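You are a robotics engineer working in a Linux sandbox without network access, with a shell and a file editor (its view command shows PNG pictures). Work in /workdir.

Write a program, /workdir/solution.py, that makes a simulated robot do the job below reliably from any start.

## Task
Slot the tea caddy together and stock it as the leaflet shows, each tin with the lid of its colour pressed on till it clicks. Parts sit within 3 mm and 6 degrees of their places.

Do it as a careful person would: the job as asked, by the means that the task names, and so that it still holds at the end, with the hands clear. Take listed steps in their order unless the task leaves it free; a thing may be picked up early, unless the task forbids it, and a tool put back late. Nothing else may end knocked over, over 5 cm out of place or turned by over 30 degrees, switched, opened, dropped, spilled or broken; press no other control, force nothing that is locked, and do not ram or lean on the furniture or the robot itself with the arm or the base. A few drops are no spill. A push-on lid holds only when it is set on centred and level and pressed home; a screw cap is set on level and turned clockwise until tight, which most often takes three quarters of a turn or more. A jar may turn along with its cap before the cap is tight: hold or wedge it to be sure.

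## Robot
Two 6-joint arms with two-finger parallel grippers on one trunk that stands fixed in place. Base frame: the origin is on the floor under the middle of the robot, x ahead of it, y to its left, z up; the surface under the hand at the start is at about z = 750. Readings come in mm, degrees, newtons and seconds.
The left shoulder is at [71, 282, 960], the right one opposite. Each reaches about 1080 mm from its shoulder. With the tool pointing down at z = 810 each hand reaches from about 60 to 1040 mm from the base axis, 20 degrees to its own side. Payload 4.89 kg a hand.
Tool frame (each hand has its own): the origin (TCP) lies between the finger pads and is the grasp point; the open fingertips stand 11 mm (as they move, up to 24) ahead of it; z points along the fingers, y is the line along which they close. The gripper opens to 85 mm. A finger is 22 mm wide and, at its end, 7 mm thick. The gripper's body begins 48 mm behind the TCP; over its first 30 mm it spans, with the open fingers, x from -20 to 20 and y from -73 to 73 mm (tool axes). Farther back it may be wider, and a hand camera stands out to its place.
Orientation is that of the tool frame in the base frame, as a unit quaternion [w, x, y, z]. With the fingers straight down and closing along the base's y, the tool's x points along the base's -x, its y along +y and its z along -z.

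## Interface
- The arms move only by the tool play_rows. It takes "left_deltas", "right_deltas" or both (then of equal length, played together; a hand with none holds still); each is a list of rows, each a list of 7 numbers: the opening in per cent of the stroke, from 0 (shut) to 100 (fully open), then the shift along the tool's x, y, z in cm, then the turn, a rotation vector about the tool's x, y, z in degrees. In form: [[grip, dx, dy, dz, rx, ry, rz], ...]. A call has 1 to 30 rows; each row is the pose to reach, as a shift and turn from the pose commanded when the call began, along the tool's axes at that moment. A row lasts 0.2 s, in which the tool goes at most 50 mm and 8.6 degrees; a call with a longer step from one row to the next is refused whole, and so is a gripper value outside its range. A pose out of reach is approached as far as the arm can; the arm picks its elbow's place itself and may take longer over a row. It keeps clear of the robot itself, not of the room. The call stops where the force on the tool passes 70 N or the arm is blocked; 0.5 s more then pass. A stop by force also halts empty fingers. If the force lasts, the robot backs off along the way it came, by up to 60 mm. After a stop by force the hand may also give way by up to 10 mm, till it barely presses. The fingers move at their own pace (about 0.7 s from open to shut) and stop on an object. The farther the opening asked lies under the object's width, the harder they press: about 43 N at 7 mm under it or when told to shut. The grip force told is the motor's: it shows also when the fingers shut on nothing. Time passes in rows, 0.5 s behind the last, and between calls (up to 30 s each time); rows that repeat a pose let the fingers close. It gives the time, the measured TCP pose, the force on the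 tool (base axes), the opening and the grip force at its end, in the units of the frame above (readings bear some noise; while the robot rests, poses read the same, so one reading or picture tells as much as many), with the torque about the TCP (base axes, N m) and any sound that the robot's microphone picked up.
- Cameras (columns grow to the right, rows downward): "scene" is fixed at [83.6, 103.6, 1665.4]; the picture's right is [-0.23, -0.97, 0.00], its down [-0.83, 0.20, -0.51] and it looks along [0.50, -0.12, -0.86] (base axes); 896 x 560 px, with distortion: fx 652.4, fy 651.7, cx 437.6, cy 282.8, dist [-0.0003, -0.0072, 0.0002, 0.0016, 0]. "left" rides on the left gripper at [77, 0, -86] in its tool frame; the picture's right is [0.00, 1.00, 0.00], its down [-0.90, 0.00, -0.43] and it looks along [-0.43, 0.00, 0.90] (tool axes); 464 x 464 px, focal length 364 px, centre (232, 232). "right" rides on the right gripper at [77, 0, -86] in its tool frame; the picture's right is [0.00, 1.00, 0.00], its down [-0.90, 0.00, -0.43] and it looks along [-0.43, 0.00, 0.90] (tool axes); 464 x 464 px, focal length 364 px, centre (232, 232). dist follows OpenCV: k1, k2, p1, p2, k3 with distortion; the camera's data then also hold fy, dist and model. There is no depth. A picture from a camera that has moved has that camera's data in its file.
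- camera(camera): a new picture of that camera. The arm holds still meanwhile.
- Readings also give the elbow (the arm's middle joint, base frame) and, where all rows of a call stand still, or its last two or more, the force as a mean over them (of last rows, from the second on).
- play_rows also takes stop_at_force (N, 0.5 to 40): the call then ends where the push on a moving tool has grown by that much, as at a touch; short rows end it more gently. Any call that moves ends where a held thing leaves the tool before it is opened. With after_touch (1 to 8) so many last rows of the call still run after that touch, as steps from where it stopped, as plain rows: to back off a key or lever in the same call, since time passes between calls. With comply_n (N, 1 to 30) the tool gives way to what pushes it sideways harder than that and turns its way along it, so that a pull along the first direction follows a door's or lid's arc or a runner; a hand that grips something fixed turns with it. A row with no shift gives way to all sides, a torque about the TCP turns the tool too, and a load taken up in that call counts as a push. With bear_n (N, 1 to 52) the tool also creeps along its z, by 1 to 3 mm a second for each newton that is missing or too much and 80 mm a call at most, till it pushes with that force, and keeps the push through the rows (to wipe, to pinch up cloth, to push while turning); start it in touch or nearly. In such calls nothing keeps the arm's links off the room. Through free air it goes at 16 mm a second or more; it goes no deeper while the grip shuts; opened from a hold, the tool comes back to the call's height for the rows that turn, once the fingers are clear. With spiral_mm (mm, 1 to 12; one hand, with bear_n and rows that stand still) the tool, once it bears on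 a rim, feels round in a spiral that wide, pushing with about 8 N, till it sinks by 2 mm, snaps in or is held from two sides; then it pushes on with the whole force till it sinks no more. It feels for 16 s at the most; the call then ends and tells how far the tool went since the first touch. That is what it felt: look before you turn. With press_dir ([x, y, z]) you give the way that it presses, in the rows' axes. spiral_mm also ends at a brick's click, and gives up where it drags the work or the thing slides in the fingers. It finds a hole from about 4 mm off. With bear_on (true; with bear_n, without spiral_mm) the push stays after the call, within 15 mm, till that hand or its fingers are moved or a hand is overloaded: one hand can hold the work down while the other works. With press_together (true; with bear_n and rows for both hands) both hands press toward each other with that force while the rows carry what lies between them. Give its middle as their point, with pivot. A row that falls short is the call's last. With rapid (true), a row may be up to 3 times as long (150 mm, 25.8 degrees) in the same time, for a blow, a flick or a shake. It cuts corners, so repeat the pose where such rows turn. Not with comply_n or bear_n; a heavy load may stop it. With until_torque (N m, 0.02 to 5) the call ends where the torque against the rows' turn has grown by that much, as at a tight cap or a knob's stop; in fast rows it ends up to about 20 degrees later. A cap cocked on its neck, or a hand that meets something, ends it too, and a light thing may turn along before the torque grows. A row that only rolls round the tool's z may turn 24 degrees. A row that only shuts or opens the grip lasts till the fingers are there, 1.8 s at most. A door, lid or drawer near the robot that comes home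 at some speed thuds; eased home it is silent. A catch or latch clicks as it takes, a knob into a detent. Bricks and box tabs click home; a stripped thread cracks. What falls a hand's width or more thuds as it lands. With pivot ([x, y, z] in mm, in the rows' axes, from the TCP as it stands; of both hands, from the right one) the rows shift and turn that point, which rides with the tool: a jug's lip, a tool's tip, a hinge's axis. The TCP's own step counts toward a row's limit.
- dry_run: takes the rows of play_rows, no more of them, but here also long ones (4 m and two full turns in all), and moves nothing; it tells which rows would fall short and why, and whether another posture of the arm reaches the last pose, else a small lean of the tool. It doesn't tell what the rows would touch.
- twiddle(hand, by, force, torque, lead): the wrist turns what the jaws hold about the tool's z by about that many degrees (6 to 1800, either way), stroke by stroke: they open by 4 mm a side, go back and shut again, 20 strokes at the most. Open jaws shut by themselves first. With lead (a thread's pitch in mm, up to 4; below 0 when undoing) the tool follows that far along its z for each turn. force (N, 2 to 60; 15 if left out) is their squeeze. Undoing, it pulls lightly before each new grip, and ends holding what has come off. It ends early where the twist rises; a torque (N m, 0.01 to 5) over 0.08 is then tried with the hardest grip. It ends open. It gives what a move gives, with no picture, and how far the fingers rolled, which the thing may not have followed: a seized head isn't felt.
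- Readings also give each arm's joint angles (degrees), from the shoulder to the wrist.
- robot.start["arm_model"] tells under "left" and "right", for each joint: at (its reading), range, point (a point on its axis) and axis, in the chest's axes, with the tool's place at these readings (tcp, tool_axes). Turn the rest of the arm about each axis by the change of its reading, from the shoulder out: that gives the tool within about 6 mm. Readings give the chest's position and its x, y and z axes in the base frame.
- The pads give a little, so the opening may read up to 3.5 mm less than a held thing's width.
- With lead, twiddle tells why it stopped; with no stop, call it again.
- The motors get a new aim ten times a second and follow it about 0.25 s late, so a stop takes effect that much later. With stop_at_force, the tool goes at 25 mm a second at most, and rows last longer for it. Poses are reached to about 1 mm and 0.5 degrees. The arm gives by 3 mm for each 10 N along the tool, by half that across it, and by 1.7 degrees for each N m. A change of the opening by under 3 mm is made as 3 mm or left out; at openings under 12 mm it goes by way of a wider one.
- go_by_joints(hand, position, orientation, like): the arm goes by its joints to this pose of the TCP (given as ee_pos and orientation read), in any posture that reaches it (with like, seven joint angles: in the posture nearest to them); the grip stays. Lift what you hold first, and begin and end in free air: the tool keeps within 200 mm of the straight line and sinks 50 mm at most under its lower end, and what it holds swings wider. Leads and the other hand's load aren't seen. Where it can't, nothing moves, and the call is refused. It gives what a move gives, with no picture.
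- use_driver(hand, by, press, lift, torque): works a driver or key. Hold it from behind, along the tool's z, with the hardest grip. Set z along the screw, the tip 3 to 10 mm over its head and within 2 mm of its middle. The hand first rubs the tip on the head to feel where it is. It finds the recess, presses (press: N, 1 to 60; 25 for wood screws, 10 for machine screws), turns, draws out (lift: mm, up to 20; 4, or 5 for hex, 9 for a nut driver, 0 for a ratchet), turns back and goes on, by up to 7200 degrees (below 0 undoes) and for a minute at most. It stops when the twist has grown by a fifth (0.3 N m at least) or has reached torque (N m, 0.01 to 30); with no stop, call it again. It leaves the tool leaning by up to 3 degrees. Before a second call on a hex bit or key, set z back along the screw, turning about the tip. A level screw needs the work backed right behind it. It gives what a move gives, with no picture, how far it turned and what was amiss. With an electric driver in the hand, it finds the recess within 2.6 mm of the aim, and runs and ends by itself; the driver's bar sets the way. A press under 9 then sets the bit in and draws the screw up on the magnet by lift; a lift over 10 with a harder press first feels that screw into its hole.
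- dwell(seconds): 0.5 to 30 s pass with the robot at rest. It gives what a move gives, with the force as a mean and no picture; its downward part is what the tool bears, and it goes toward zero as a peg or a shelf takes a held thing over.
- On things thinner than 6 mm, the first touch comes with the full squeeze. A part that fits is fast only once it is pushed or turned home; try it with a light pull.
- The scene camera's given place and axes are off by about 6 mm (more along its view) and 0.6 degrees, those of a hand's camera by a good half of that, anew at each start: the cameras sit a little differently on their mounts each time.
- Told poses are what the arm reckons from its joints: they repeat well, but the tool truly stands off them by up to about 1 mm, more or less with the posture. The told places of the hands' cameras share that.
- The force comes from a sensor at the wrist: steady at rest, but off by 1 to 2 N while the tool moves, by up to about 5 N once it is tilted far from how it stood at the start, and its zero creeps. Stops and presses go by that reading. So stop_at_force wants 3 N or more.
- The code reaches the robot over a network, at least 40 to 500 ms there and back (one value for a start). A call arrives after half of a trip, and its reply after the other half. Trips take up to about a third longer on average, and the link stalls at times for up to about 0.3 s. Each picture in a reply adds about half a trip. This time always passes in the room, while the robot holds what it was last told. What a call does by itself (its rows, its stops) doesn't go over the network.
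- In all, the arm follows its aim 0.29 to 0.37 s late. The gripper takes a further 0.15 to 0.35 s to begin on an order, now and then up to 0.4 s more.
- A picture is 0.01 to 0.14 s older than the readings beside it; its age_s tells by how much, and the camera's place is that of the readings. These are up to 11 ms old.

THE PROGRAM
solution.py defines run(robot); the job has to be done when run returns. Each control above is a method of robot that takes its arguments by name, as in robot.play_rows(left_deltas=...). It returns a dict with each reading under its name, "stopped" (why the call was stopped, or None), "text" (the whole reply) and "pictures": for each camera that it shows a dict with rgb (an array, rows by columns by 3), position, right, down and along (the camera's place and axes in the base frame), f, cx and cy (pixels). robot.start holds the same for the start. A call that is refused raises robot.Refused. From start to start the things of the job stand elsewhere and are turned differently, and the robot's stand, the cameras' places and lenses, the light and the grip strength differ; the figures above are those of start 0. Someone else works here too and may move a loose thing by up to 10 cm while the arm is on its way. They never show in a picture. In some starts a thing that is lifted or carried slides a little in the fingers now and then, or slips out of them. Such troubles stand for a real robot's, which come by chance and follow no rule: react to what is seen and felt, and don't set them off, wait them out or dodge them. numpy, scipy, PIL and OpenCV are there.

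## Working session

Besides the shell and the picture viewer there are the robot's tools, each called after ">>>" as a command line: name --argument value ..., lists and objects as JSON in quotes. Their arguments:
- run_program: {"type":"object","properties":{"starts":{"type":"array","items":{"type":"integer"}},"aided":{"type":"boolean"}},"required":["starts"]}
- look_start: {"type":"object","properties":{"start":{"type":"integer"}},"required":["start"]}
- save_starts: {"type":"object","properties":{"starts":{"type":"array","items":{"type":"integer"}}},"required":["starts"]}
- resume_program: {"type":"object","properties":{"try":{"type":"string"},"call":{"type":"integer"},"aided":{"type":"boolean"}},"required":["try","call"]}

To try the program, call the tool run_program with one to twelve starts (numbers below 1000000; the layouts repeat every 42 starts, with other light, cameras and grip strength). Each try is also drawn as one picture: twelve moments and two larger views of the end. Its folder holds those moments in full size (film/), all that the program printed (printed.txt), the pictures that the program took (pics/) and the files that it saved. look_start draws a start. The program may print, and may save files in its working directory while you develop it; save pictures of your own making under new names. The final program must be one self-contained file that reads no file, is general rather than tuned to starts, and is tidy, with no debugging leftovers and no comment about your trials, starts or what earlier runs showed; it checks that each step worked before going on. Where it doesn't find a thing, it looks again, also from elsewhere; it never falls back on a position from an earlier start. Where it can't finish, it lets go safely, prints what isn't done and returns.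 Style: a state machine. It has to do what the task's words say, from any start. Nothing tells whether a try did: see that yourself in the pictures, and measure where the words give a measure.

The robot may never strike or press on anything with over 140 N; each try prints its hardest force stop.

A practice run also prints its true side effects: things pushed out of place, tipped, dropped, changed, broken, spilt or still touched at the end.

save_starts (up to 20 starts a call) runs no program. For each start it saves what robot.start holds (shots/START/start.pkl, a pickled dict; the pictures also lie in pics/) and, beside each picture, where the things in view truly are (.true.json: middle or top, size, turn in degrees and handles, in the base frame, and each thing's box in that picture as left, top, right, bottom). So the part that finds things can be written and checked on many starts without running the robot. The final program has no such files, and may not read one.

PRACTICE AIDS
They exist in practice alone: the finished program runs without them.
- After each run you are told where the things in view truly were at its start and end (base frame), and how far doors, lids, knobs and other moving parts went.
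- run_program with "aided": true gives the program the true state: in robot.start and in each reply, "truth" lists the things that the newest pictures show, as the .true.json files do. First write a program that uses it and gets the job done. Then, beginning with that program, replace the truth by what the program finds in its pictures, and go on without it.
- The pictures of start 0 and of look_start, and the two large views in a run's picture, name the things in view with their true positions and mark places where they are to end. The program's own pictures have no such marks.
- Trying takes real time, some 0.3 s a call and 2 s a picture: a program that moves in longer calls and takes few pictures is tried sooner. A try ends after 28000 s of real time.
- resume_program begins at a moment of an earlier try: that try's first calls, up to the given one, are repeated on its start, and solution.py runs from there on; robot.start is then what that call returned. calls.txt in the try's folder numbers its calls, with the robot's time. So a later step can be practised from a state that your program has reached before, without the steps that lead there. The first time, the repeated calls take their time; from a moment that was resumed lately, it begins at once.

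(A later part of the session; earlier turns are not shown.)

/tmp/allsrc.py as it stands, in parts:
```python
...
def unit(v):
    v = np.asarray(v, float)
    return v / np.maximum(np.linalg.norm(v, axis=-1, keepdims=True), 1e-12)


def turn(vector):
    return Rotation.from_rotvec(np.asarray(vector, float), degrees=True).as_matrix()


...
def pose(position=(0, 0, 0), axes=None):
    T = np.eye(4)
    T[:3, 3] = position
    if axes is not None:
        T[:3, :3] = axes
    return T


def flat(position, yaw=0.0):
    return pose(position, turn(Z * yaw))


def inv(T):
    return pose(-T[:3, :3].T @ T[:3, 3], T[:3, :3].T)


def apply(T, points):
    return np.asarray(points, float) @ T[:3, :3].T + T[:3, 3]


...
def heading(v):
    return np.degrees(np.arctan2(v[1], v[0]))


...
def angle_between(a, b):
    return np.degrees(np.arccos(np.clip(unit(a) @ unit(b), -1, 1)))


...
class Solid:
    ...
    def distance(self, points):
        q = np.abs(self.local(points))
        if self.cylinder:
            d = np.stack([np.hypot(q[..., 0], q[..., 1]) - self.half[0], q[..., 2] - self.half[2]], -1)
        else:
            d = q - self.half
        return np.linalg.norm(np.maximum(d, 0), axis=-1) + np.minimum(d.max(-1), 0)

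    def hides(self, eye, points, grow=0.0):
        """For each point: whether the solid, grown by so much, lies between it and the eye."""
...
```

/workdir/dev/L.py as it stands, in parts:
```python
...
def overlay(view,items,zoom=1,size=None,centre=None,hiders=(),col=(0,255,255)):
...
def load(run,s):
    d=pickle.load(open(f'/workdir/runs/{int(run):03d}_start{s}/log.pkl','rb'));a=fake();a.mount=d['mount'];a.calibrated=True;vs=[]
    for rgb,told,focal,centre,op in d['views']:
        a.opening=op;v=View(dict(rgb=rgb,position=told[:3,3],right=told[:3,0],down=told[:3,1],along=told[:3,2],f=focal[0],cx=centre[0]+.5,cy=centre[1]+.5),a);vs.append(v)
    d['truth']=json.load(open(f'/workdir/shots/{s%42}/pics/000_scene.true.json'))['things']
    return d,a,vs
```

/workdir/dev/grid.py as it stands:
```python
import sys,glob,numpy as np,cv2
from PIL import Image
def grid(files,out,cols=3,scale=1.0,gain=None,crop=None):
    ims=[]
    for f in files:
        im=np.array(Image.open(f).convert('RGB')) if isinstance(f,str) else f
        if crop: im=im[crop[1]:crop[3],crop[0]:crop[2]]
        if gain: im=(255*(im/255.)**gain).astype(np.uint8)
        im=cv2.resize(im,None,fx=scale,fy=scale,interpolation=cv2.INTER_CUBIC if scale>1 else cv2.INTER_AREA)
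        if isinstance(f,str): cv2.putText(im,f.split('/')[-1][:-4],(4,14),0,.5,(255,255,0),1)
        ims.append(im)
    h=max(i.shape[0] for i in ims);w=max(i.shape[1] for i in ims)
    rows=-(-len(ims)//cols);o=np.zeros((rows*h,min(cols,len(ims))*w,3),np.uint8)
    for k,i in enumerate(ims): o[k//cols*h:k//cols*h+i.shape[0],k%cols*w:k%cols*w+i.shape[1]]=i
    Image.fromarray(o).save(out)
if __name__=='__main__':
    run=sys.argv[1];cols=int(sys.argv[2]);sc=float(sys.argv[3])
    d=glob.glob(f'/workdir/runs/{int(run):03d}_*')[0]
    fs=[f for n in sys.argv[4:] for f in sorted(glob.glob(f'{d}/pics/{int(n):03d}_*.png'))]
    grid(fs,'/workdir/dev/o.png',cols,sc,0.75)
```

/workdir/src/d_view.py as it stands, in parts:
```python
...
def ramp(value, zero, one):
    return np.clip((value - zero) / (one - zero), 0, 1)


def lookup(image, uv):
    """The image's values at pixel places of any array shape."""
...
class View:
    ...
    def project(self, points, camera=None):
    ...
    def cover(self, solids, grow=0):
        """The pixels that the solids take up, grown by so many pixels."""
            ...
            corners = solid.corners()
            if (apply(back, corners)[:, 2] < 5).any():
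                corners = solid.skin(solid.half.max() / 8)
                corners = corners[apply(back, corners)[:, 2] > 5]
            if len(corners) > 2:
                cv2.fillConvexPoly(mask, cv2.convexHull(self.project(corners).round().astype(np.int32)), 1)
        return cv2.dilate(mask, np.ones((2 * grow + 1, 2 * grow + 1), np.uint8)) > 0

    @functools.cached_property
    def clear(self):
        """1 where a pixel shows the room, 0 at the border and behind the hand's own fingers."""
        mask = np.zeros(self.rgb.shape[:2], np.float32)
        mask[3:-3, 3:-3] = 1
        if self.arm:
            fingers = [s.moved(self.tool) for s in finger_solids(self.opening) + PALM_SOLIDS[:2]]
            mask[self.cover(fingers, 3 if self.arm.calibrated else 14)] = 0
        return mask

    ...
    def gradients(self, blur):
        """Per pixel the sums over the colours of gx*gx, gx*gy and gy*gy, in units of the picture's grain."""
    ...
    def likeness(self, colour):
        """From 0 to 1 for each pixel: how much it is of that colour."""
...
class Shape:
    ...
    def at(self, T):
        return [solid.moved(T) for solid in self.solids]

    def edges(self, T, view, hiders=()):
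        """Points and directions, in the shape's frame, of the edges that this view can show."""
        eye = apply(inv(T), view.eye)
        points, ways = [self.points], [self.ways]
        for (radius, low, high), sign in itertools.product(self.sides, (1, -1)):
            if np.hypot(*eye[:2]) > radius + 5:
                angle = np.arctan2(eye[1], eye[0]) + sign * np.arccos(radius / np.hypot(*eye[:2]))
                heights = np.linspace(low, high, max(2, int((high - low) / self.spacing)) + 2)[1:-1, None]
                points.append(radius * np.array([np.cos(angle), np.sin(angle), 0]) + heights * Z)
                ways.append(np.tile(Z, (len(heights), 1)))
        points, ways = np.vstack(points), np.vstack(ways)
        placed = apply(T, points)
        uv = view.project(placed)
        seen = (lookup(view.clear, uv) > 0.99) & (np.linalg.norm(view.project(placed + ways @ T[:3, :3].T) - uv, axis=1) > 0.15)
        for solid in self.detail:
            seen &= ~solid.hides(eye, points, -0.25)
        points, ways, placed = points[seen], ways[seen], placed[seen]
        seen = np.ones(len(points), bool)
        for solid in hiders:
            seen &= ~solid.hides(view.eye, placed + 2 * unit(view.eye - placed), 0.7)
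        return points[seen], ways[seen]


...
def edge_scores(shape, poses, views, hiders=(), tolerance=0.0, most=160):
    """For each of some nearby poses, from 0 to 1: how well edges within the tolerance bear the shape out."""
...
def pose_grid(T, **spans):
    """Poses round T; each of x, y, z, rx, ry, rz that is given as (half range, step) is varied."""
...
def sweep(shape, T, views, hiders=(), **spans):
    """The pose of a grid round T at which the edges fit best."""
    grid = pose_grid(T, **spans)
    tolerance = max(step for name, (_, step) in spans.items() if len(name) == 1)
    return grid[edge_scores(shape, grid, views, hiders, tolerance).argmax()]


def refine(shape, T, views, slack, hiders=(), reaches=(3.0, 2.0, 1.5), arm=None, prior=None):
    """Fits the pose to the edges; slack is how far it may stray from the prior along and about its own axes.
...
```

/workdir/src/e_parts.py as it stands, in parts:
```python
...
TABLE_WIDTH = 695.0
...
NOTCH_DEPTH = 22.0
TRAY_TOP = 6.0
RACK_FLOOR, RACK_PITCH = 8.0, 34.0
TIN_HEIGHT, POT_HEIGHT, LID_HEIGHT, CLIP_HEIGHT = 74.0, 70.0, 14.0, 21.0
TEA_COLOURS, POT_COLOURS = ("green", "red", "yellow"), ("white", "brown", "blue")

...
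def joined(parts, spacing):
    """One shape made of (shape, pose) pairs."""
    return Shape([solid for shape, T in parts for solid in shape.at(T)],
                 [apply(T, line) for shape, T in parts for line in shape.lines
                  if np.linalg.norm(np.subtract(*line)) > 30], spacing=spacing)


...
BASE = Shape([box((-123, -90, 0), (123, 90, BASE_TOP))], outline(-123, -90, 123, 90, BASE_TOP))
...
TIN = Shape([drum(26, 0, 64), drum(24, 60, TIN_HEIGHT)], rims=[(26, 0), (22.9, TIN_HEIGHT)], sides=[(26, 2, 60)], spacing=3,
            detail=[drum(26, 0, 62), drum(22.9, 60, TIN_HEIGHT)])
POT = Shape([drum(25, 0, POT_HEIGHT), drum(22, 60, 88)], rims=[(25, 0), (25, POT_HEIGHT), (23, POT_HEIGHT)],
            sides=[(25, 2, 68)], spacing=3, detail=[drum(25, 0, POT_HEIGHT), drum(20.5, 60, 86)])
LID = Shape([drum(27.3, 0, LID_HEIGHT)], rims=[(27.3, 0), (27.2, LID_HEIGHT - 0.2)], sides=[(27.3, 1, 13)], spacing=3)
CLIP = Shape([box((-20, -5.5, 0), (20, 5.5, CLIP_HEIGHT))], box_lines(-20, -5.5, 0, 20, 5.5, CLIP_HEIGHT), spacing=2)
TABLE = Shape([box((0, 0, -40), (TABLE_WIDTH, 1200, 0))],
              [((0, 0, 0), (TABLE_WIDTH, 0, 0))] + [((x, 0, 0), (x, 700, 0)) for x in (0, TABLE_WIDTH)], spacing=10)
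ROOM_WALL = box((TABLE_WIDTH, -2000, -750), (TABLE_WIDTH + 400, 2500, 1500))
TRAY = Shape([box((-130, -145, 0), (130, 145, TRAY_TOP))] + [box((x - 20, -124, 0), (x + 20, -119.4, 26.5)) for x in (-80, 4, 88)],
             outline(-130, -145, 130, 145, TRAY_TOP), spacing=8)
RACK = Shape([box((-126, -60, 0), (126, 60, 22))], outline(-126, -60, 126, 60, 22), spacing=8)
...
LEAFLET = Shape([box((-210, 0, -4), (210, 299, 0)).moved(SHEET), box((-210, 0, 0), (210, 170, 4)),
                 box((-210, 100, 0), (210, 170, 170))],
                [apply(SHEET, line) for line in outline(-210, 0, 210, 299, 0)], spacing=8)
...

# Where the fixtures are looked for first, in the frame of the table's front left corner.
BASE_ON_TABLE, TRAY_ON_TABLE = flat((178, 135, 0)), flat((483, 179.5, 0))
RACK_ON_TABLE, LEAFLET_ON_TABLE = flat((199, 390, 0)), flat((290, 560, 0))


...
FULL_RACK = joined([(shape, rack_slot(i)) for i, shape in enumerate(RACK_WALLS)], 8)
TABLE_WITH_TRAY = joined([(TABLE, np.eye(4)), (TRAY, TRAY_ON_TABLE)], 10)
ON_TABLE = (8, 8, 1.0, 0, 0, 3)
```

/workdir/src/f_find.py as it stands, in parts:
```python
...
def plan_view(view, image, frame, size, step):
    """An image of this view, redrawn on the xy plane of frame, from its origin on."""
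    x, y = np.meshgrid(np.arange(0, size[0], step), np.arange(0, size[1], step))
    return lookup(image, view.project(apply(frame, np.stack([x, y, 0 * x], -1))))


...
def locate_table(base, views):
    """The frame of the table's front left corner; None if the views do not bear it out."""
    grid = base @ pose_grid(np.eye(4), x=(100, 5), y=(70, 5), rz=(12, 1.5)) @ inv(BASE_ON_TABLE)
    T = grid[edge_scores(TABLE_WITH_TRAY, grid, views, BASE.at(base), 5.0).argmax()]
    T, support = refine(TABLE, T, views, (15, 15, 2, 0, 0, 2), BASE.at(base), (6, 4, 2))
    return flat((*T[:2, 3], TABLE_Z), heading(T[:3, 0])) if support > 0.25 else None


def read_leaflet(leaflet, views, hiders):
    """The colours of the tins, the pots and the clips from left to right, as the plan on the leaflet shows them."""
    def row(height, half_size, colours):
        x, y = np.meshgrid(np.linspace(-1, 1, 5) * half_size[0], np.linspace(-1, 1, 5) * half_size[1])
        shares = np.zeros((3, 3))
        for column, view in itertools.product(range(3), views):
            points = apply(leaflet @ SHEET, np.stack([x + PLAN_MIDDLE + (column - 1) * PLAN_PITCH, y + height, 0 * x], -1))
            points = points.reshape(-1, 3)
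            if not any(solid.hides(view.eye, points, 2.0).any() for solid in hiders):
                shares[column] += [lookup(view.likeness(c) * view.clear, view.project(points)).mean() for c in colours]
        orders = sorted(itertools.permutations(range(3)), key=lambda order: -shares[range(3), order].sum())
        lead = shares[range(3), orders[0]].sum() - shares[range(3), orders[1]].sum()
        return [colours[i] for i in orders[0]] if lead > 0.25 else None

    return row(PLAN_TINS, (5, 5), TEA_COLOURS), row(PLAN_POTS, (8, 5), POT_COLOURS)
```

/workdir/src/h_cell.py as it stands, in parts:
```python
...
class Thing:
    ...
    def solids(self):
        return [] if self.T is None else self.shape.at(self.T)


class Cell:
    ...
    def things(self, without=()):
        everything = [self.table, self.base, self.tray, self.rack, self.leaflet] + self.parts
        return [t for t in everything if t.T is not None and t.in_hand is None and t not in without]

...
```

```bash
cd /workdir; cat > src/g_stock.py <<'E'

# ---------------------------------------------------------------- finding loose things

def resting(shape, poses, tray):
    """Level poses brought down on the table or the tray, or tipped where they lie across the tray's edge."""
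    poses = np.array(poses).reshape(-1, 4, 4)
    solid = shape.solids[0]
    corners = solid.corners() @ poses[:, :3, :3].transpose(0, 2, 1)
    poses[:, 2, 3] = tray[2, 3] - corners[..., 2].min(1)
    middle = (poses[:, :3, 3] + corners.mean(1)) * (1, 1, 0) + tray[2, 3] * Z
    local = apply(inv(tray), middle)
    beyond = (local - np.clip(local, -TRAY.solids[0].half, TRAY.solids[0].half)) * (1, 1, 0) @ tray[:3, :3].T
    outside, away = np.linalg.norm(beyond, axis=1), unit(beyond)
    extent = ((corners - corners.mean(1, keepdims=True)) * away[:, None]).sum(2).max(1)
    tilt = np.where((outside > 0) & (outside < extent), np.degrees(np.arctan2(TRAY_TOP, outside + extent)), 0)
    tipping, heel = turn(np.cross(Z, away) * tilt[:, None]), middle + away * extent[:, None]
    poses[:, :3, 3] = heel + (tipping @ (poses[:, :3, 3] - heel)[..., None])[..., 0] + TRAY_TOP * (outside == 0)[:, None] * Z
    poses[:, :3, :3] = tipping @ poses[:, :3, :3]
    return poses


def colour_share(shape, T, colour, views, hiders=()):
    """How much of the thing's visible body shows that colour."""
    skin, shares = shape.solids[0].skin(min(4.0, shape.solids[0].half.min() / 2)), []
    for view in views:
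        eye = apply(inv(T), view.eye)
        seen = ~np.any([solid.hides(eye, skin, -0.3) for solid in shape.solids], 0)
        points = apply(T, skin[seen & (shape.solids[0].distance(skin + unit(eye - skin)) > 0.15)])
        uv = view.project(points[view.sees(points, hiders)])
        shares.append(lookup(view.likeness(colour), uv))
    shares = np.concatenate(shares)
    return shares.sum() / max(len(shares), 20)


def colour_peaks(colour, size, height, views, table, known, count):
    """Places on the table where the views agree on a patch of that colour at that height, among no known things."""
    step, frame, sums = 3.0, table @ pose((0, 0, height)), 0
    for view in views:
        free = view.clear * ~view.cover(known, 2) * view.cover(TABLE.at(table @ pose((0, 0, 10))), 8)
        image = view.likeness(colour) * (view.busy if colour == "white" else 1)
        sums = sums + plan_view(view, np.dstack([image * free, free]), frame, (TABLE_WIDTH, 800), step)
    votes = ndimage.gaussian_filter(sums[..., 0] / (sums[..., 1] + 0.7), size / 4 / step)
    rows, columns = np.nonzero((votes == ndimage.maximum_filter(votes, 9)) & (votes > 0.05))
    return [apply(table, (columns[i] * step, rows[i] * step, 0)) for i in np.argsort(-votes[rows, columns])[:count]]


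def stances(shape, place, tray, stance, span=12.0):
    """Poses in which a thing may rest, turned by stance, with its middle near this place."""
    oblong = not shape.solids[0].cylinder or stance[2, 2] < 0.5 > -stance[2, 2]
    step = 2.0 if shape is CLIP else 3.0
    level = pose_grid(pose(place), x=(span, step), y=(span, step), **({"rz": (90, 7.5)} if oblong else {}))
    return resting(shape, level @ pose(axes=stance) @ pose(-shape.solids[0].T[:3, 3]), tray)


def best_of(shape, poses, views, hiders, tolerance):
    """Of many poses near each other, the one whose edges fit best."""
    groups = np.round(poses[:, :3, 0] / 0.5) @ (1, 10, 100)
    scores = np.zeros(len(poses))
    for group in np.unique(groups):
        scores[groups == group] = edge_scores(shape, poses[groups == group], views, hiders, tolerance, 60)
    return poses[scores.argmax()]


def nearest_views(views, place, count, hiders=()):
    """The views that show a place best: near, and with nothing in the way."""
    marks = place + np.vstack([18 * np.eye(3), -18 * np.eye(3)[:2]])
    merits = [view.sees(marks, hiders).mean() ** 2 / np.linalg.norm(view.eye - place) for view in views]
    return [views[i] for i in np.argsort(merits)[::-1][:count] if merits[i] > 0]


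def fit_loose(shape, colour, T, views, hiders):
    """The pose fitted from near T, and a merit from 0 to 1 for how well edges and colour bear it out."""
    slack = (6, 6, 2, 5, 5, 0) if shape.solids[0].cylinder else (5, 5, 3, 8, 8, 8)
    T, support = refine(shape, T, views, slack, hiders, (3, 2.5, 2, 1.5))
    return T, support * min(1.0, colour_share(shape, T, colour, views, hiders) / 0.55)


def find_loose(shape, colour, views, table, tray, known, ways=None):
    """The likeliest pose of a loose thing among the known solids, and its merit."""
    size, height = 2 * shape.solids[0].half[0], min(2 * shape.solids[0].half[2], 45)
    best = None, 0.0
    for place in colour_peaks(colour, size, height, views, table, known, 6 if colour == "white" else 2):
        near = nearest_views(views, place + height * Z, 5, known)
        starts = [stances(shape, place, tray, stance) for stance in ways or [np.eye(3)] + [turn(X * 90)] * (shape is CLIP)]
        if shape is CLIP:
            starts += [pose_grid(tray @ fin.T @ pose((0, 0, FIN_TOP / 2 - CLIP_DEPTH)), x=(8, 2), z=(2, 2)) for fin in TRAY.solids[1:]
                       if fin.distance(apply(inv(tray), place)) < 20]
        for poses in starts if near else ():
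            found = fit_loose(shape, colour, best_of(shape, poses, near, known, 2.5), near, known)
            best = max(best, found, key=lambda pair: pair[1])
        if best[1] > 0.7:
            break
    return best
E
python - <<'E'
s=open('/workdir/src/d_view.py').read()
s=s.replace('''    @functools.cached_property
    def smooth(self):''','''    def sees(self, points, hiders=()):
        """For each point: whether it is in the picture with none of the solids before it."""
        seen = lookup(self.clear, self.project(points)) > 0.99
        for solid in hiders:
            if seen.any():
                seen &= ~solid.hides(self.eye, points + 2 * unit(self.eye - points), 0.7)
        return seen

    @functools.cached_property
    def busy(self):
        """From 0 to 1 for each pixel: whether there are edges near it."""
        tensor = self.gradients(1.1)
        return cv2.GaussianBlur(ramp(np.sqrt(tensor[..., 0] + tensor[..., 2]), 2.5, 6), (0, 0), 2.5)

    @functools.cached_property
    def smooth(self):''')
s=s.replace('''        uv = view.project(placed)
        seen = (lookup(view.clear, uv) > 0.99) & (np.linalg.norm(view.project(placed + ways @ T[:3, :3].T) - uv, axis=1) > 0.15)
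        for solid in self.detail:
            seen &= ~solid.hides(eye, points, -0.25)
        points, ways, placed = points[seen], ways[seen], placed[seen]
        seen = np.ones(len(points), bool)
        for solid in hiders:
            seen &= ~solid.hides(view.eye, placed + 2 * unit(view.eye - placed), 0.7)
        return points[seen], ways[seen]''','''        seen = np.linalg.norm(view.project(placed + ways @ T[:3, :3].T) - view.project(placed), axis=1) > 0.15
        for solid in self.detail:
            seen &= ~solid.hides(eye, points, -0.25)
        seen[seen] = view.sees(placed[seen], hiders)
        return points[seen], ways[seen]''')
s=s.replace('''        seen = lookup(self.clear, self.project(points)) > 0.99
        for solid in hiders:
            if seen.any():
                seen &= ~solid.hides(self.eye, points + 2 * unit(self.eye - points), 0.7)
''','''        seen = lookup(self.clear, self.project(points)) > 0.99
        if seen.any() and len(hiders):
            points = points + 2 * unit(self.eye - points)
            middle = points[seen].mean(0)
            sight = self.eye + np.linspace(0, 1, 40)[:, None] * (middle - self.eye)
            reach = np.linalg.norm(points[seen] - middle, axis=1).max() + 12
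            for solid in hiders:
                if solid.distance(sight).min() < reach:
                    seen &= ~solid.hides(self.eye, points, 0.7)
''')
open('/workdir/src/d_view.py','w').write(s)
s=open('/workdir/src/e_parts.py').read()
s=s.replace("TRAY_TOP = 6.0","TRAY_TOP, FIN_TOP = 6.0, 26.5").replace("-119.4, 26.5","-119.4, FIN_TOP").replace("TEA_COLOURS, POT","CLIP_DEPTH = 18.0\nTEA_COLOURS, POT",1)
open('/workdir/src/e_parts.py','w').write(s)
s=open('/workdir/src/f_find.py').read()
s=s.replace('''def read_leaflet''','''def locate_fixture(shape, T, views, hiders, span):
    """The pose of something that stands level within span of T, and the share of its edges borne out."""
    views = sorted(views, key=lambda view: -len(shape.edges(T, view, hiders)[0]))[:4]
    T = sweep(shape, T, views, hiders, x=(span, 5), y=(span, 5), rz=(12, 1.5))
    return refine(shape, T, views, ON_TABLE, hiders, (5, 3, 2, 1.5))


def read_leaflet''')
open('/workdir/src/f_find.py','w').write(s)
E
cat > dev/t14.py <<'E'
from L import *
SETS=[(11,2),(11,20),(11,3)]+[(12,s) for s in (0,1,6,9,13,17,19,22,29)]
def analyse(run,s,show=False):
    d,a,vs=load(run,s);t0=time.time();B=d['base'];known=BASE.at(B)
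    F,st=refine(TABLE,d['table'],vs,(5,5,.5,0,0,1),known,(4,2))
    R,sr=locate_fixture(FULL_RACK,F@RACK_ON_TABLE,vs,known,45)
    known+=RACK.at(R)+FULL_RACK.at(R)
    Y_,sy=locate_fixture(TRAY,F@TRAY_ON_TABLE,vs,known,25)
    Lf,sl=locate_fixture(LEAFLET,F@LEAFLET_ON_TABLE,vs,known,70)
    f=lambda T:f"{apply(inv(F),T[:3,3]).round().tolist()} {heading((inv(F)@T)[:3,0]):.1f}"
    print(f'== {s} table {st:.2f} z{F[2,3]:.1f} rack {f(R)} {sr:.2f} tray {f(Y_)} {sy:.2f} leaf {f(Lf)} {sl:.2f}',*[''.join(c[:2] for c in r) if r else None for r in read_leaflet(Lf,vs,known)],round(time.time()-t0,1))
    known+=LEAFLET.at(Lf)+TRAY.at(Y_)[1:]*0;found=[];out=[]
    for shape,nm,cols in ((TIN,'tea tin',TEA_COLOURS),(POT,'pot',POT_COLOURS[::-1]),(LID,'tin lid',TEA_COLOURS),(CLIP,'name clip',POT_COLOURS[::-1])):
        for c in cols:
            T,m=find_loose(shape,c,vs,F,Y_,known)
            tr=[o for o in d['truth'] if o['name']==c+' '+nm]
            if T is None: out.append(f'{c[:2]}{nm[-3:]} NONE');continue
            mid=apply(T,shape.solids[0].T[:3,3] if shape in(CLIP,LID) else Z*(37 if shape is TIN else 44))
            out.append(f"{c[:2]}{nm[-3:]} {m:.2f}"+(f"|{np.linalg.norm((mid-tr[0]['centre'])-(B[:3,3]+10*Z-d['truth'][0]['centre'])):.1f}|{angle_between(T[:3,2],Z):.0f}/{tr[0]['tilt']}" if tr else f"|{angle_between(T[:3,2],Z):.0f}"))
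            known=known+shape.at(T);found.append((shape,T))
    print('  '.join(out),round(time.time()-t0,1))
    if show: grid([overlay(v,found+[(TRAY,Y_),(LEAFLET,Lf)],1.3) for v in vs[-8:-2]],'o.png',3,1)
    return d,vs,found,known,F,Y_
if __name__=='__main__':
    sel=list(map(int,sys.argv[1:]))
    for run,s in SETS:
        if not sel or s in sel: analyse(run,s,len(sel)==1)
E
cd dev; python t14.py 2 20 3 0 1 6 > /tmp/a & python t14.py 9 13 17 19 22 29 > /tmp/b; wait; cat /tmp/a /tmp/b
```

```text
== 2 table 0.66 z748.8 rack [199.0, 340.0, 0.0] -0.0 0.66 tray [489.0, 159.0, -1.0] -0.1 0.44 leaf [336.0, 493.0, -2.0] 4.0 0.98 grreye whbrbl 2.4
grtin 0.42|4.3|1/0  retin 0.52|3.7|2/0  yetin 0.49|3.5|7/0  blpot 0.92|0.7|0/0  brpot 0.86|0.4|0/0  whpot 0.10|212.1|3/0  grlid 0.95|5  relid 0.90|2  yelid 0.89|1  bllip 0.76|2  brlip 0.14|450.0|9/0  whlip 0.52|293.4|82/0 7.3
== 20 table 0.87 z748.5 rack [200.0, 389.0, -0.0] 0.0 0.79 tray [489.0, 189.0, -1.0] -0.0 0.80 leaf [315.0, 540.0, -3.0] 4.8 0.94 grreye whbrbl 2.1
grtin 0.43|6.1|1/0  retin 0.40|7.9|0/0  yetin 0.87|1.6|1/0  blpot 0.76|1.2|0/0  brpot 0.89|1.5|9/9  whpot 0.95|0.5|0/0  grlid 0.91|2  relid 0.97|1  yelid 0.82|8  bllip 0.90|1  brlip 0.72|1.2|2/0  whlip 0.58|429.4|100/0 6.1
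== 3 table 0.79 z749.0 rack [200.0, 389.0, -0.0] 0.1 0.79 tray [476.0, 189.0, -1.0] -2.0 0.94 leaf [308.0, 535.0, -1.0] -2.2 0.85 grreye whbrbl 2.2
grtin 0.39|119.8|2/0  retin 0.46|180.4|2/0  yetin 0.72|2.8|5/0  blpot 0.77|1.2|1/0  brpot 0.79|1.8|0/0  whpot 0.66|1.2|2/0  grlid 0.23|3  relid 0.52|4  yelid 0.85|1  bllip 0.79|3  brlip 0.53|0.6|1/0  whlip 0.90|1.4|105/108 5.5
== 0 table 0.90 z749.1 rack [199.0, 389.0, 0.0] 0.0 0.87 tray [484.0, 180.0, -1.0] 1.3 0.96 leaf [322.0, 567.0, -2.0] -8.4 0.95 grreye whbrbl 2.3
grtin 0.12|9.5|0/0  retin 0.93|1.0|8/8  yetin 0.44|6.3|2/0  blpot 0.86|1.2|0/0  brpot 0.32|12.4|1/0  whpot 0.93|1.1|0/0  grlid 0.97|2  relid 0.93|0  yelid 0.89|2  bllip 0.78|1  brlip 0.80|1.3|7/9  whlip 0.81|1.7|84/90 5.7
== 1 table 0.54 z748.2 rack [194.0, 390.0, 0.0] 3.1 0.86 tray [488.0, 190.0, -1.0] 0.0 0.85 leaf [287.0, 560.0, -2.0] -6.6 0.97 grreye whbrbl 2.3
grtin 0.49|91.6|5/0  retin 0.77|1.1|1/0  yetin 0.70|1.9|3/0  blpot 0.84|1.4|0/0  brpot 0.72|1.4|2/0  whpot 0.93|1.3|0/0  grlid 0.17|1  relid 0.92|0  yelid 0.84|6  bllip 0.87|0  brlip 0.75|0.9|2/0  whlip 0.87|1.3|2/0 6.5
== 6 table 0.88 z750.0 rack [198.0, 388.0, -0.0] 1.9 0.87 tray [480.0, 177.0, -1.0] 0.9 0.86 leaf [302.0, 528.0, -2.0] -2.9 0.99 grreye whbrbl 2.3
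grtin 0.47|118.9|1/0  retin 0.88|1.1|1/0  yetin 0.87|0.9|0/0  blpot 0.64|3.6|4/0  brpot 0.87|0.8|0/0  whpot 0.98|1.1|0/0  grlid 0.25|8  relid 0.97|1  yelid 0.93|0  bllip 0.89|1  brlip 0.85|0.6|0/0  whlip 0.89|0.6|0/0 6.2
== 9 table 0.65 z749.6 rack [199.0, 343.0, -1.0] 0.0 0.69 tray [489.0, 152.0, -1.0] 0.0 0.50 leaf [357.0, 514.0, -2.0] 6.0 0.92 grreye whbrbl 2.5
grtin 0.27|8.7|1/0  retin 0.35|295.6|2/0  yetin 0.68|5.2|9/0  blpot 0.91|0.9|0/0  brpot 0.94|0.8|0/0  whpot 0.92|1.4|0/0  grlid 0.61|6  relid 0.52|3  yelid 0.92|1  bllip 0.82|1  brlip 0.07|306.6|89/0  whlip 0.53|860.6|60/90 7.8
== 13 table 0.97 z749.2 rack [198.0, 403.0, 0.0] -0.5 0.87 tray [489.0, 189.0, -1.0] 0.0 0.89 leaf [334.0, 543.0, -2.0] -1.6 0.95 grreye whbrbl 2.3
grtin 0.38|170.1|2/0  retin 0.90|1.2|0/0  yetin 0.46|225.0|3/0  blpot 0.92|0.6|0/0  brpot 0.52|2.8|5/0  whpot 0.94|0.9|0/0  grlid 0.30|3  relid 0.93|0  yelid 0.41|9  bllip 0.88|3  brlip 0.80|0.9|1/0  whlip 0.87|1.5|85/90 6.0
== 17 table 0.59 z749.3 rack [199.0, 358.0, -1.0] 0.0 0.60 tray [489.0, 154.0, -2.0] -0.0 0.60 leaf [298.0, 560.0, -0.0] 1.1 0.52 None None 2.2
grtin 0.49|118.7|3/0  retin 0.36|7.8|2/0  yetin 0.21|8.5|1/0  blpot 0.94|0.5|0/0  brpot 0.89|1.5|8/9  whpot 0.96|0.8|0/0  grlid 0.28|6  relid 0.95|1  yelid 0.04|3  bllip 0.07|98  brlip 0.85|0.8|1/0  whlip 0.56|520.0|80/0 7.2
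== 19 table 0.64 z749.0 rack [200.0, 343.0, -0.0] 0.0 0.66 tray [489.0, 162.0, -1.0] -0.0 0.50 leaf [338.0, 506.0, -2.0] -1.6 0.98 grreye whbrbl 2.3
grtin 0.30|199.0|7/0  retin 0.42|77.2|4/0  yetin 0.45|124.1|1/0  blpot 0.88|1.0|0/0  brpot 0.91|0.9|0/0  whpot 0.77|1.2|15/14  grlid 0.18|3  relid 0.45|6  yelid 0.38|4  bllip 0.44|1  brlip 0.74|3.1|5/0  whlip 0.55|448.4|82/90 6.6
== 22 table 0.70 z748.6 rack [200.0, 343.0, 1.0] 0.0 0.63 tray [489.0, 178.0, -0.0] 0.1 0.46 leaf [307.0, 492.0, -2.0] 1.8 0.93 grreye whbrbl 2.4
grtin 0.33|214.0|11/0  retin 0.39|266.8|4/0  yetin 0.80|1.4|1/0  blpot 0.68|0.7|0/0  brpot 0.61|0.3|0/0  whpot 0.85|0.8|0/0  grlid 0.21|3  relid 0.41|4  yelid 0.90|2  bllip 0.80|3  brlip 0.14|471.6|107/0  whlip 0.81|0.4|1/0 6.5
== 29 table 0.93 z748.6 rack [197.0, 398.0, 1.0] -2.5 0.81 tray [476.0, 182.0, -0.0] 0.0 0.98 leaf [332.0, 564.0, -1.0] -2.9 0.88 grreye whbrbl 2.3
grtin 0.38|202.2|1/0  retin 0.41|278.9|2/0  yetin 0.41|335.7|3/0  blpot 0.77|0.8|0/0  brpot 0.26|8.6|3/0  whpot 0.87|1.1|0/0  grlid 0.19|1  relid 0.54|3  yelid 0.52|3  bllip 0.92|2  brlip 0.68|0.7|0/0  whlip 0.78|0.4|2/0 7.2
```

```bash
cd /workdir/dev; cat > t15.py <<'E'
from t14 import *
d,vs,found,known,F,Y_=analyse(12,22)
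ims=[overlay(v,found+[(TRAY,Y_),(TABLE,F)],1.2) for v in vs[-8:-4]]
for v in vs[-8:-6]:
    ims.append(cv2.resize((np.dstack([v.likeness('red'),v.likeness('green'),v.likeness('white')*v.busy])*255).astype(np.uint8),None,fx=1.2,fy=1.2))
grid(ims,'o.png',3,1)
E
python t15.py
```

```text
== 22 table 0.70 z748.6 rack [200.0, 343.0, 1.0] 0.0 0.63 tray [489.0, 178.0, -0.0] 0.1 0.46 leaf [307.0, 492.0, -2.0] 1.8 0.93 grreye whbrbl 2.3
grtin 0.33|214.0|11/0  retin 0.39|266.8|4/0  yetin 0.80|1.4|1/0  blpot 0.68|0.7|0/0  brpot 0.61|0.3|0/0  whpot 0.85|0.8|0/0  grlid 0.21|3  relid 0.41|4  yelid 0.90|2  bllip 0.80|3  brlip 0.14|471.6|107/0  whlip 0.81|0.4|1/0 6.3
```

View /workdir/dev/o.png

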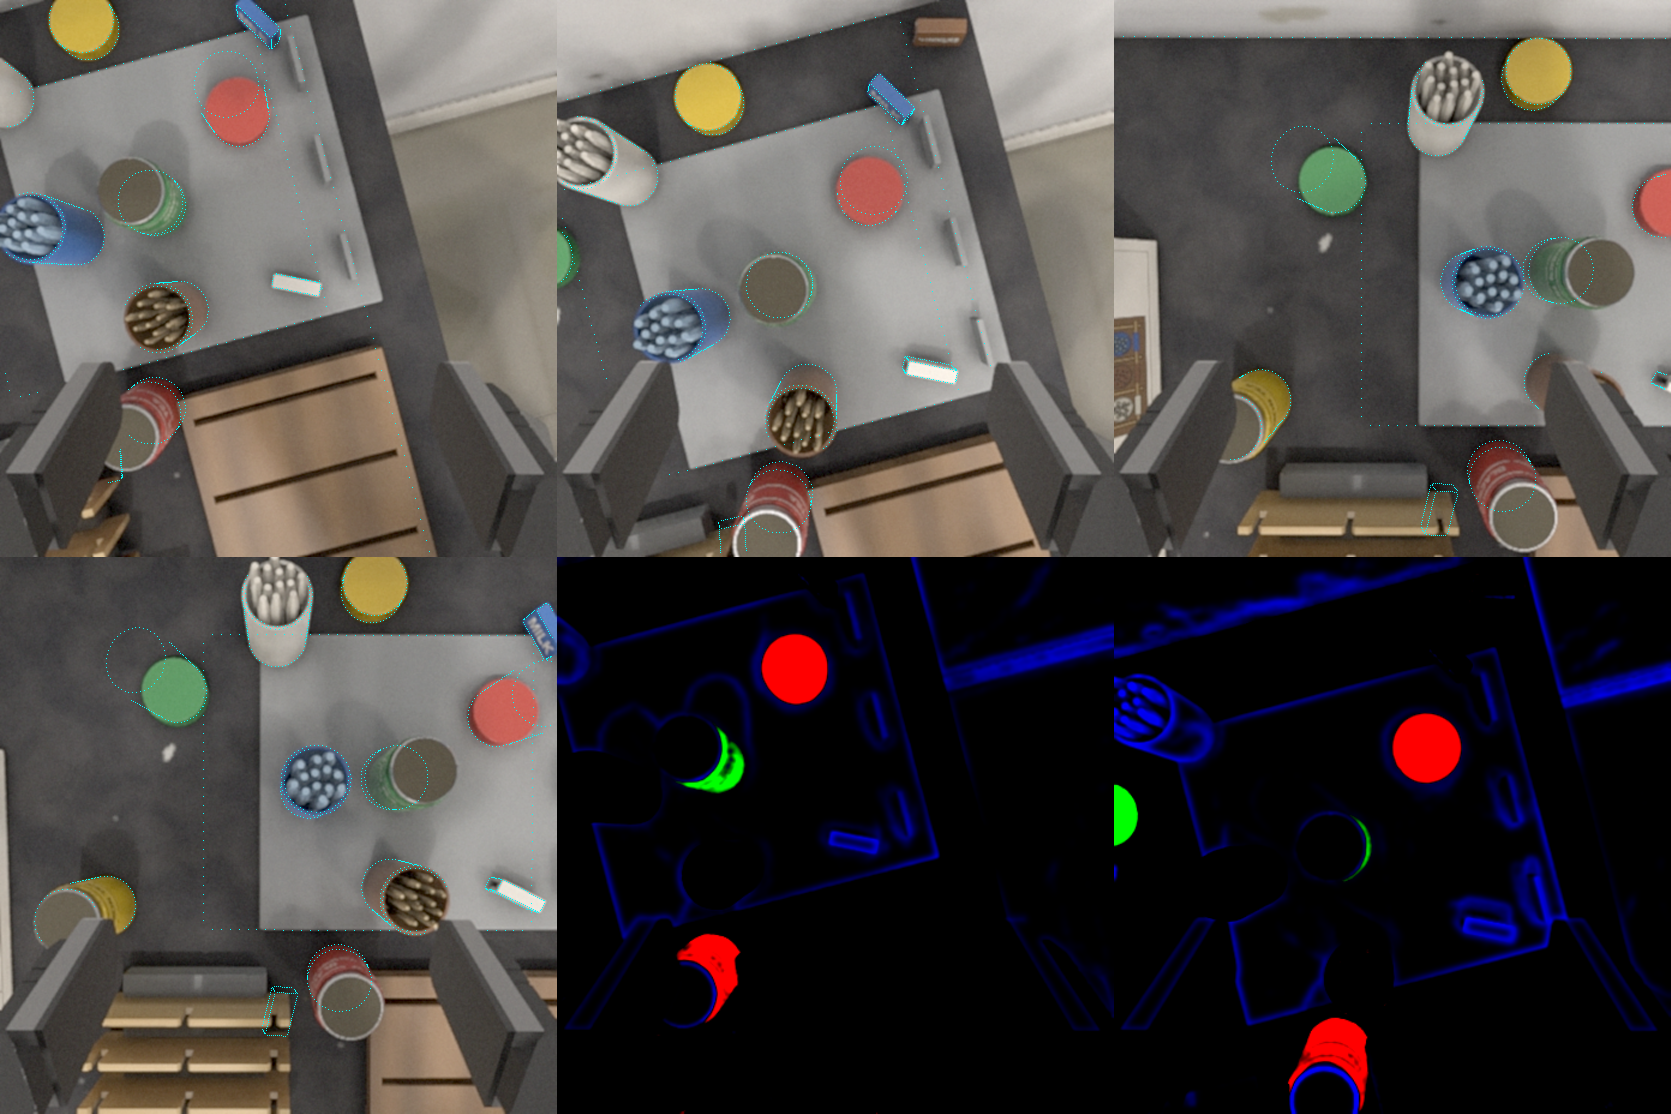

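```bash
cd /workdir; python - <<'E'
s=open('src/e_parts.py').read()
s=s.replace('''# Where the fixtures are looked for first, in the frame of the table's front left corner.
BASE_ON_TABLE, TRAY_ON_TABLE = flat((178, 135, 0)), flat((483, 179.5, 0))
RACK_ON_TABLE, LEAFLET_ON_TABLE = flat((199, 390, 0)), flat((290, 560, 0))
''','''# The middles of the areas in which the fixtures are searched for, along the table's axes.
BASE_ON_TABLE, RACK_ON_TABLE = flat((178, 135, 0)), flat((199, 370, 0))
TRAY_FROM_RACK, LEAFLET_FROM_RACK = (287, -200, 0), (120, 165, 0)
''').replace('''TABLE_WITH_TRAY = joined([(TABLE, np.eye(4)), (TRAY, TRAY_ON_TABLE)], 10)
''','')
open('src/e_parts.py','w').write(s)
s=open('src/f_find.py').read()
s=s.replace("edge_scores(TABLE_WITH_TRAY","edge_scores(TABLE")
open('src/f_find.py','w').write(s)
s=open('src/g_stock.py').read()
s=s.replace("def stances(shape, place, tray, stance, span=12.0):","def stances(shape, place, tray, stance):")
s=s.replace("step = 2.0 if shape is CLIP else 3.0","span, step = (12, 2) if shape is CLIP else (27, 3)")
s=s.replace("min(2 * shape.solids[0].half[2], 45)","min(2 * shape.solids[0].half[2], 20)").replace('6 if colour == "white" else 2','8')
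s=s.replace("(votes > 0.05)","(votes > 0.03)")
open('src/g_stock.py','w').write(s)
s=open('dev/t14.py').read()
s=s.replace("F@RACK_ON_TABLE,vs,known,45","F@RACK_ON_TABLE,vs,known,60").replace("F@TRAY_ON_TABLE,vs,known,25","pose(R[:3,3],F[:3,:3])@pose(TRAY_FROM_RACK),vs,known,40").replace("F@LEAFLET_ON_TABLE","pose(R[:3,3],F[:3,:3])@pose(LEAFLET_FROM_RACK)")
s=s.replace("((TIN,'tea tin',TEA_COLOURS),(POT,'pot',POT_COLOURS[::-1]),(LID,'tin lid',TEA_COLOURS),","((LID,'tin lid',TEA_COLOURS),(TIN,'tea tin',TEA_COLOURS),(POT,'pot',POT_COLOURS[::-1]),")
s=s.replace('''            out.append(f"{c''','''            if m<.65 or tr and (np.linalg.norm((mid-tr[0]['centre'])-(B[:3,3]+10*Z-d['truth'][0]['centre']))>2 or abs(angle_between(T[:3,2],Z)-tr[0]['tilt'])>4) or not tr and angle_between(T[:3,2],Z)>4: out.append(f"{c''')
open('dev/t14.py','w').write(s)
E
cd dev; python t14.py 2 20 3 0 1 6 > /tmp/a & python t14.py 9 13 17 19 22 29 > /tmp/b; wait; cat /tmp/a /tmp/b
```

```text
== 2 table 0.66 z748.8 rack [199.0, 316.0, -0.0] -0.0 0.86 tray [489.0, 116.0, -1.0] -0.0 0.85 leaf [336.0, 493.0, -2.0] 4.0 0.97 grreye whbrbl 3.0
grlid 0.95|5  whpot 0.31|287.7|0/0  brlip NONE  whlip 0.55|280.1|83/0 7.8
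== 20 table 0.87 z748.5 rack [200.0, 389.0, -0.0] -0.0 0.74 tray [489.0, 189.0, -1.0] -0.0 0.80 leaf [315.0, 540.0, -3.0] 4.8 0.94 grreye whbrbl 2.8
yelid 0.81|8  whlip 0.58|428.6|100/0 7.6
== 3 table 0.79 z749.0 rack [200.0, 389.0, -0.0] 0.0 0.81 tray [476.0, 189.0, -1.0] -2.0 0.95 leaf [308.0, 535.0, -2.0] -2.2 0.85 grreye whbrbl 2.9
brlip 0.53|0.6|1/0 6.4
== 0 table 0.90 z749.1 rack [199.0, 389.0, 0.0] 0.0 0.87 tray [484.0, 180.0, -1.0] 1.3 0.96 leaf [322.0, 567.0, -2.0] -8.4 0.95 grreye whbrbl 2.9
whlip 0.80|1.7|84/90 6.4
== 1 table 0.54 z748.2 rack [194.0, 390.0, 0.0] 3.1 0.86 tray [488.0, 190.0, -0.0] 0.0 0.85 leaf [287.0, 560.0, -2.0] -6.6 0.97 grreye whbrbl 2.9
yelid 0.83|6 6.9
== 6 table 0.88 z750.0 rack [198.0, 388.0, -0.0] 1.9 0.89 tray [480.0, 177.0, -1.0] 0.9 0.86 leaf [302.0, 528.0, -2.0] -2.9 0.99 grreye whbrbl 2.8
 6.4
== 9 table 0.65 z749.6 rack [199.0, 334.0, -1.0] 0.0 0.87 tray [489.0, 133.0, -1.0] 0.0 0.80 leaf [357.0, 514.0, -2.0] 6.0 0.92 grreye whbrbl 3.1
grlid 0.89|10  brlip NONE  whlip 0.72|1.4|80/90 7.9
== 13 table 0.97 z749.2 rack [198.0, 403.0, 0.0] -0.5 0.87 tray [489.0, 189.0, -1.0] 0.0 0.89 leaf [334.0, 543.0, -2.0] -1.6 0.95 grreye whbrbl 3.0
whlip 0.87|1.5|85/90 7.0
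== 17 table 0.59 z749.3 rack [199.0, 320.0, -1.0] 0.0 0.88 tray [489.0, 120.0, -3.0] -0.0 0.87 leaf [328.0, 455.0, -3.0] 0.9 0.96 grreye whbrbl 2.8
yelid 0.36|10  yetin 0.51|4.7|3/0  bllip NONE  whlip 0.59|341.8|82/0 7.4
== 19 table 0.64 z749.0 rack [199.0, 329.0, -0.0] -0.0 0.85 tray [489.0, 129.0, -1.0] -0.0 0.90 leaf [338.0, 506.0, -2.0] -1.6 0.98 grreye whbrbl 2.9
bllip 0.45|2  brlip 0.75|3.1|5/0  whlip 0.54|448.3|82/90 8.2
== 22 table 0.70 z748.6 rack [200.0, 329.0, 1.0] -0.1 0.79 tray [489.0, 129.0, -0.0] 0.0 0.88 leaf [307.0, 492.0, -2.0] 1.9 0.92 grreye whbrbl 2.7
grtin 0.59|0.6|0/0  brpot 0.61|0.3|0/0  brlip NONE 5.7
== 29 table 0.93 z748.6 rack [197.0, 398.0, 1.0] -2.5 0.81 tray [476.0, 182.0, -0.0] 0.0 0.98 leaf [332.0, 564.0, -1.0] -2.9 0.88 grreye whbrbl 2.6
 7.1
```

```bash
cd /workdir; python - <<'E'
s=open('src/e_parts.py').read()
s=s.replace('''flat((178, 135, 0)), flat((199, 370, 0))
TRAY_FROM_RACK, LEAFLET_FROM_RACK = (287, -200, 0), (120, 165, 0)''','''flat((185, 160, 0)), flat((199, 390, 0))
TRAY_ON_TABLE, LEAFLET_ON_TABLE = flat((485, 185, 0)), flat((320, 550, 0))''')
open('src/e_parts.py','w').write(s)
s=open('src/f_find.py').read()
s=s.replace("x=(100, 5), y=(70, 5)","x=(48, 4), y=(48, 4)")
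open('src/f_find.py','w').write(s)
s=open('dev/t14.py').read()
s=s.replace("pose(R[:3,3],F[:3,:3])@pose(TRAY_FROM_RACK),vs,known,40","F@TRAY_ON_TABLE,vs,known,40").replace("pose(R[:3,3],F[:3,:3])@pose(LEAFLET_FROM_RACK)","F@LEAFLET_ON_TABLE").replace("refine(TABLE,d['table']","refine(TABLE,locate_table(B,vs[:2])")
s=s.replace("table {st:.2f}","base {f(B)} table {st:.2f}")
open('dev/t14.py','w').write(s)
E
cd dev; python t14.py 2 20 3 0 1 6 > /tmp/a & python t14.py 9 13 17 19 22 29 > /tmp/b; wait; cat /tmp/a /tmp/b; python t14.py 20 >/dev/null
```

```text
== 2 base [193.0, 168.0, 0.0] -0.4 table 0.97 z748.7 rack [199.0, 389.0, 0.0] -0.0 0.86 tray [489.0, 189.0, -1.0] -0.0 0.85 leaf [335.0, 566.0, -2.0] 4.0 0.97 grreye whbrbl 3.1
grlid 0.95|5  whpot 0.43|5.6|2/0  brlip 0.81|1.3|5/0  whlip 0.54|280.1|82/0 8.0
== 20 base [175.0, 159.0, 0.0] -2.4 table 0.87 z748.5 rack [200.0, 389.0, -0.0] 0.0 0.79 tray [489.0, 189.0, -1.0] -0.0 0.80 leaf [315.0, 540.0, -3.0] 4.8 0.95 grreye whbrbl 3.0
yelid 0.81|8  whlip 0.58|428.8|100/0 7.5
== 3 base [170.0, 138.0, 0.0] 7.7 table 0.79 z748.9 rack [200.0, 389.0, -0.0] 0.1 0.79 tray [476.0, 189.0, -1.0] -2.0 0.94 leaf [308.0, 535.0, -1.0] -2.2 0.85 grreye whbrbl 3.0
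brlip 0.53|0.6|1/0 6.6
== 0 base [172.0, 138.0, 0.0] -5.4 table 0.90 z749.1 rack [199.0, 389.0, 0.0] 0.0 0.87 tray [484.0, 180.0, -1.0] 1.3 0.96 leaf [322.0, 567.0, -2.0] -8.4 0.95 grreye whbrbl 3.2
whlip 0.80|1.7|84/90 6.7
== 1 base [199.0, 161.0, -0.0] 0.8 table 0.82 z748.9 rack [196.0, 390.0, -0.0] 3.1 0.86 tray [489.0, 189.0, -1.0] 0.0 0.85 leaf [288.0, 560.0, -2.0] -6.6 0.97 grreye whbrbl 3.2
yelid 0.85|6 7.2
== 6 base [176.0, 147.0, -0.0] -1.7 table 0.88 z750.0 rack [198.0, 388.0, -0.0] 1.9 0.87 tray [480.0, 177.0, -1.0] 0.9 0.86 leaf [302.0, 528.0, -2.0] -2.9 0.99 grreye whbrbl 3.5
 7.3
== 9 base [199.0, 149.0, -0.0] 0.0 table 0.85 z749.3 rack [199.0, 389.0, -0.0] 0.0 0.87 tray [489.0, 189.0, -1.0] 0.0 0.80 leaf [357.0, 569.0, -2.0] 6.0 0.91 grreye whbrbl 3.2
grlid 0.89|10  whlip 0.71|1.5|80/90 6.9
== 13 base [176.0, 174.0, 0.0] -4.1 table 0.97 z749.2 rack [198.0, 403.0, 0.0] -0.5 0.87 tray [489.0, 189.0, -1.0] 0.0 0.89 leaf [334.0, 543.0, -2.0] -1.6 0.95 grreye whbrbl 3.1
whlip 0.87|1.5|85/90 6.5
== 17 base [197.0, 160.0, -1.0] -0.2 table 0.84 z749.0 rack [199.0, 389.0, -1.0] 0.0 0.88 tray [489.0, 189.0, -2.0] -0.0 0.87 leaf [328.0, 524.0, -2.0] 1.0 0.96 grreye whbrbl 3.1
yelid 0.97|8 7.0
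== 19 base [186.0, 151.0, 0.0] 0.9 table 0.88 z748.9 rack [200.0, 389.0, -0.0] -0.0 0.84 tray [489.0, 189.0, -1.0] -0.0 0.90 leaf [338.0, 567.0, -2.0] -1.6 0.98 grreye whbrbl 3.0
brlip 0.74|3.2|6/0  whlip 0.92|3.4|88/90 6.2
== 22 base [199.0, 149.0, 1.0] -0.1 table 0.96 z748.6 rack [200.0, 389.0, 1.0] -0.1 0.79 tray [489.0, 189.0, -0.0] -0.0 0.88 leaf [307.0, 553.0, -2.0] 1.8 0.94 grreye whbrbl 3.3
grtin 0.58|0.6|0/0  brpot 0.61|0.3|0/0  brlip 0.85|1.2|5/0 6.7
== 29 base [195.0, 155.0, 1.0] 3.7 table 0.93 z748.6 rack [197.0, 398.0, 1.0] -2.5 0.81 tray [476.0, 182.0, -0.0] 0.0 0.98 leaf [332.0, 564.0, -1.0] -2.9 0.89 grreye whbrbl 3.1
 7.9
```

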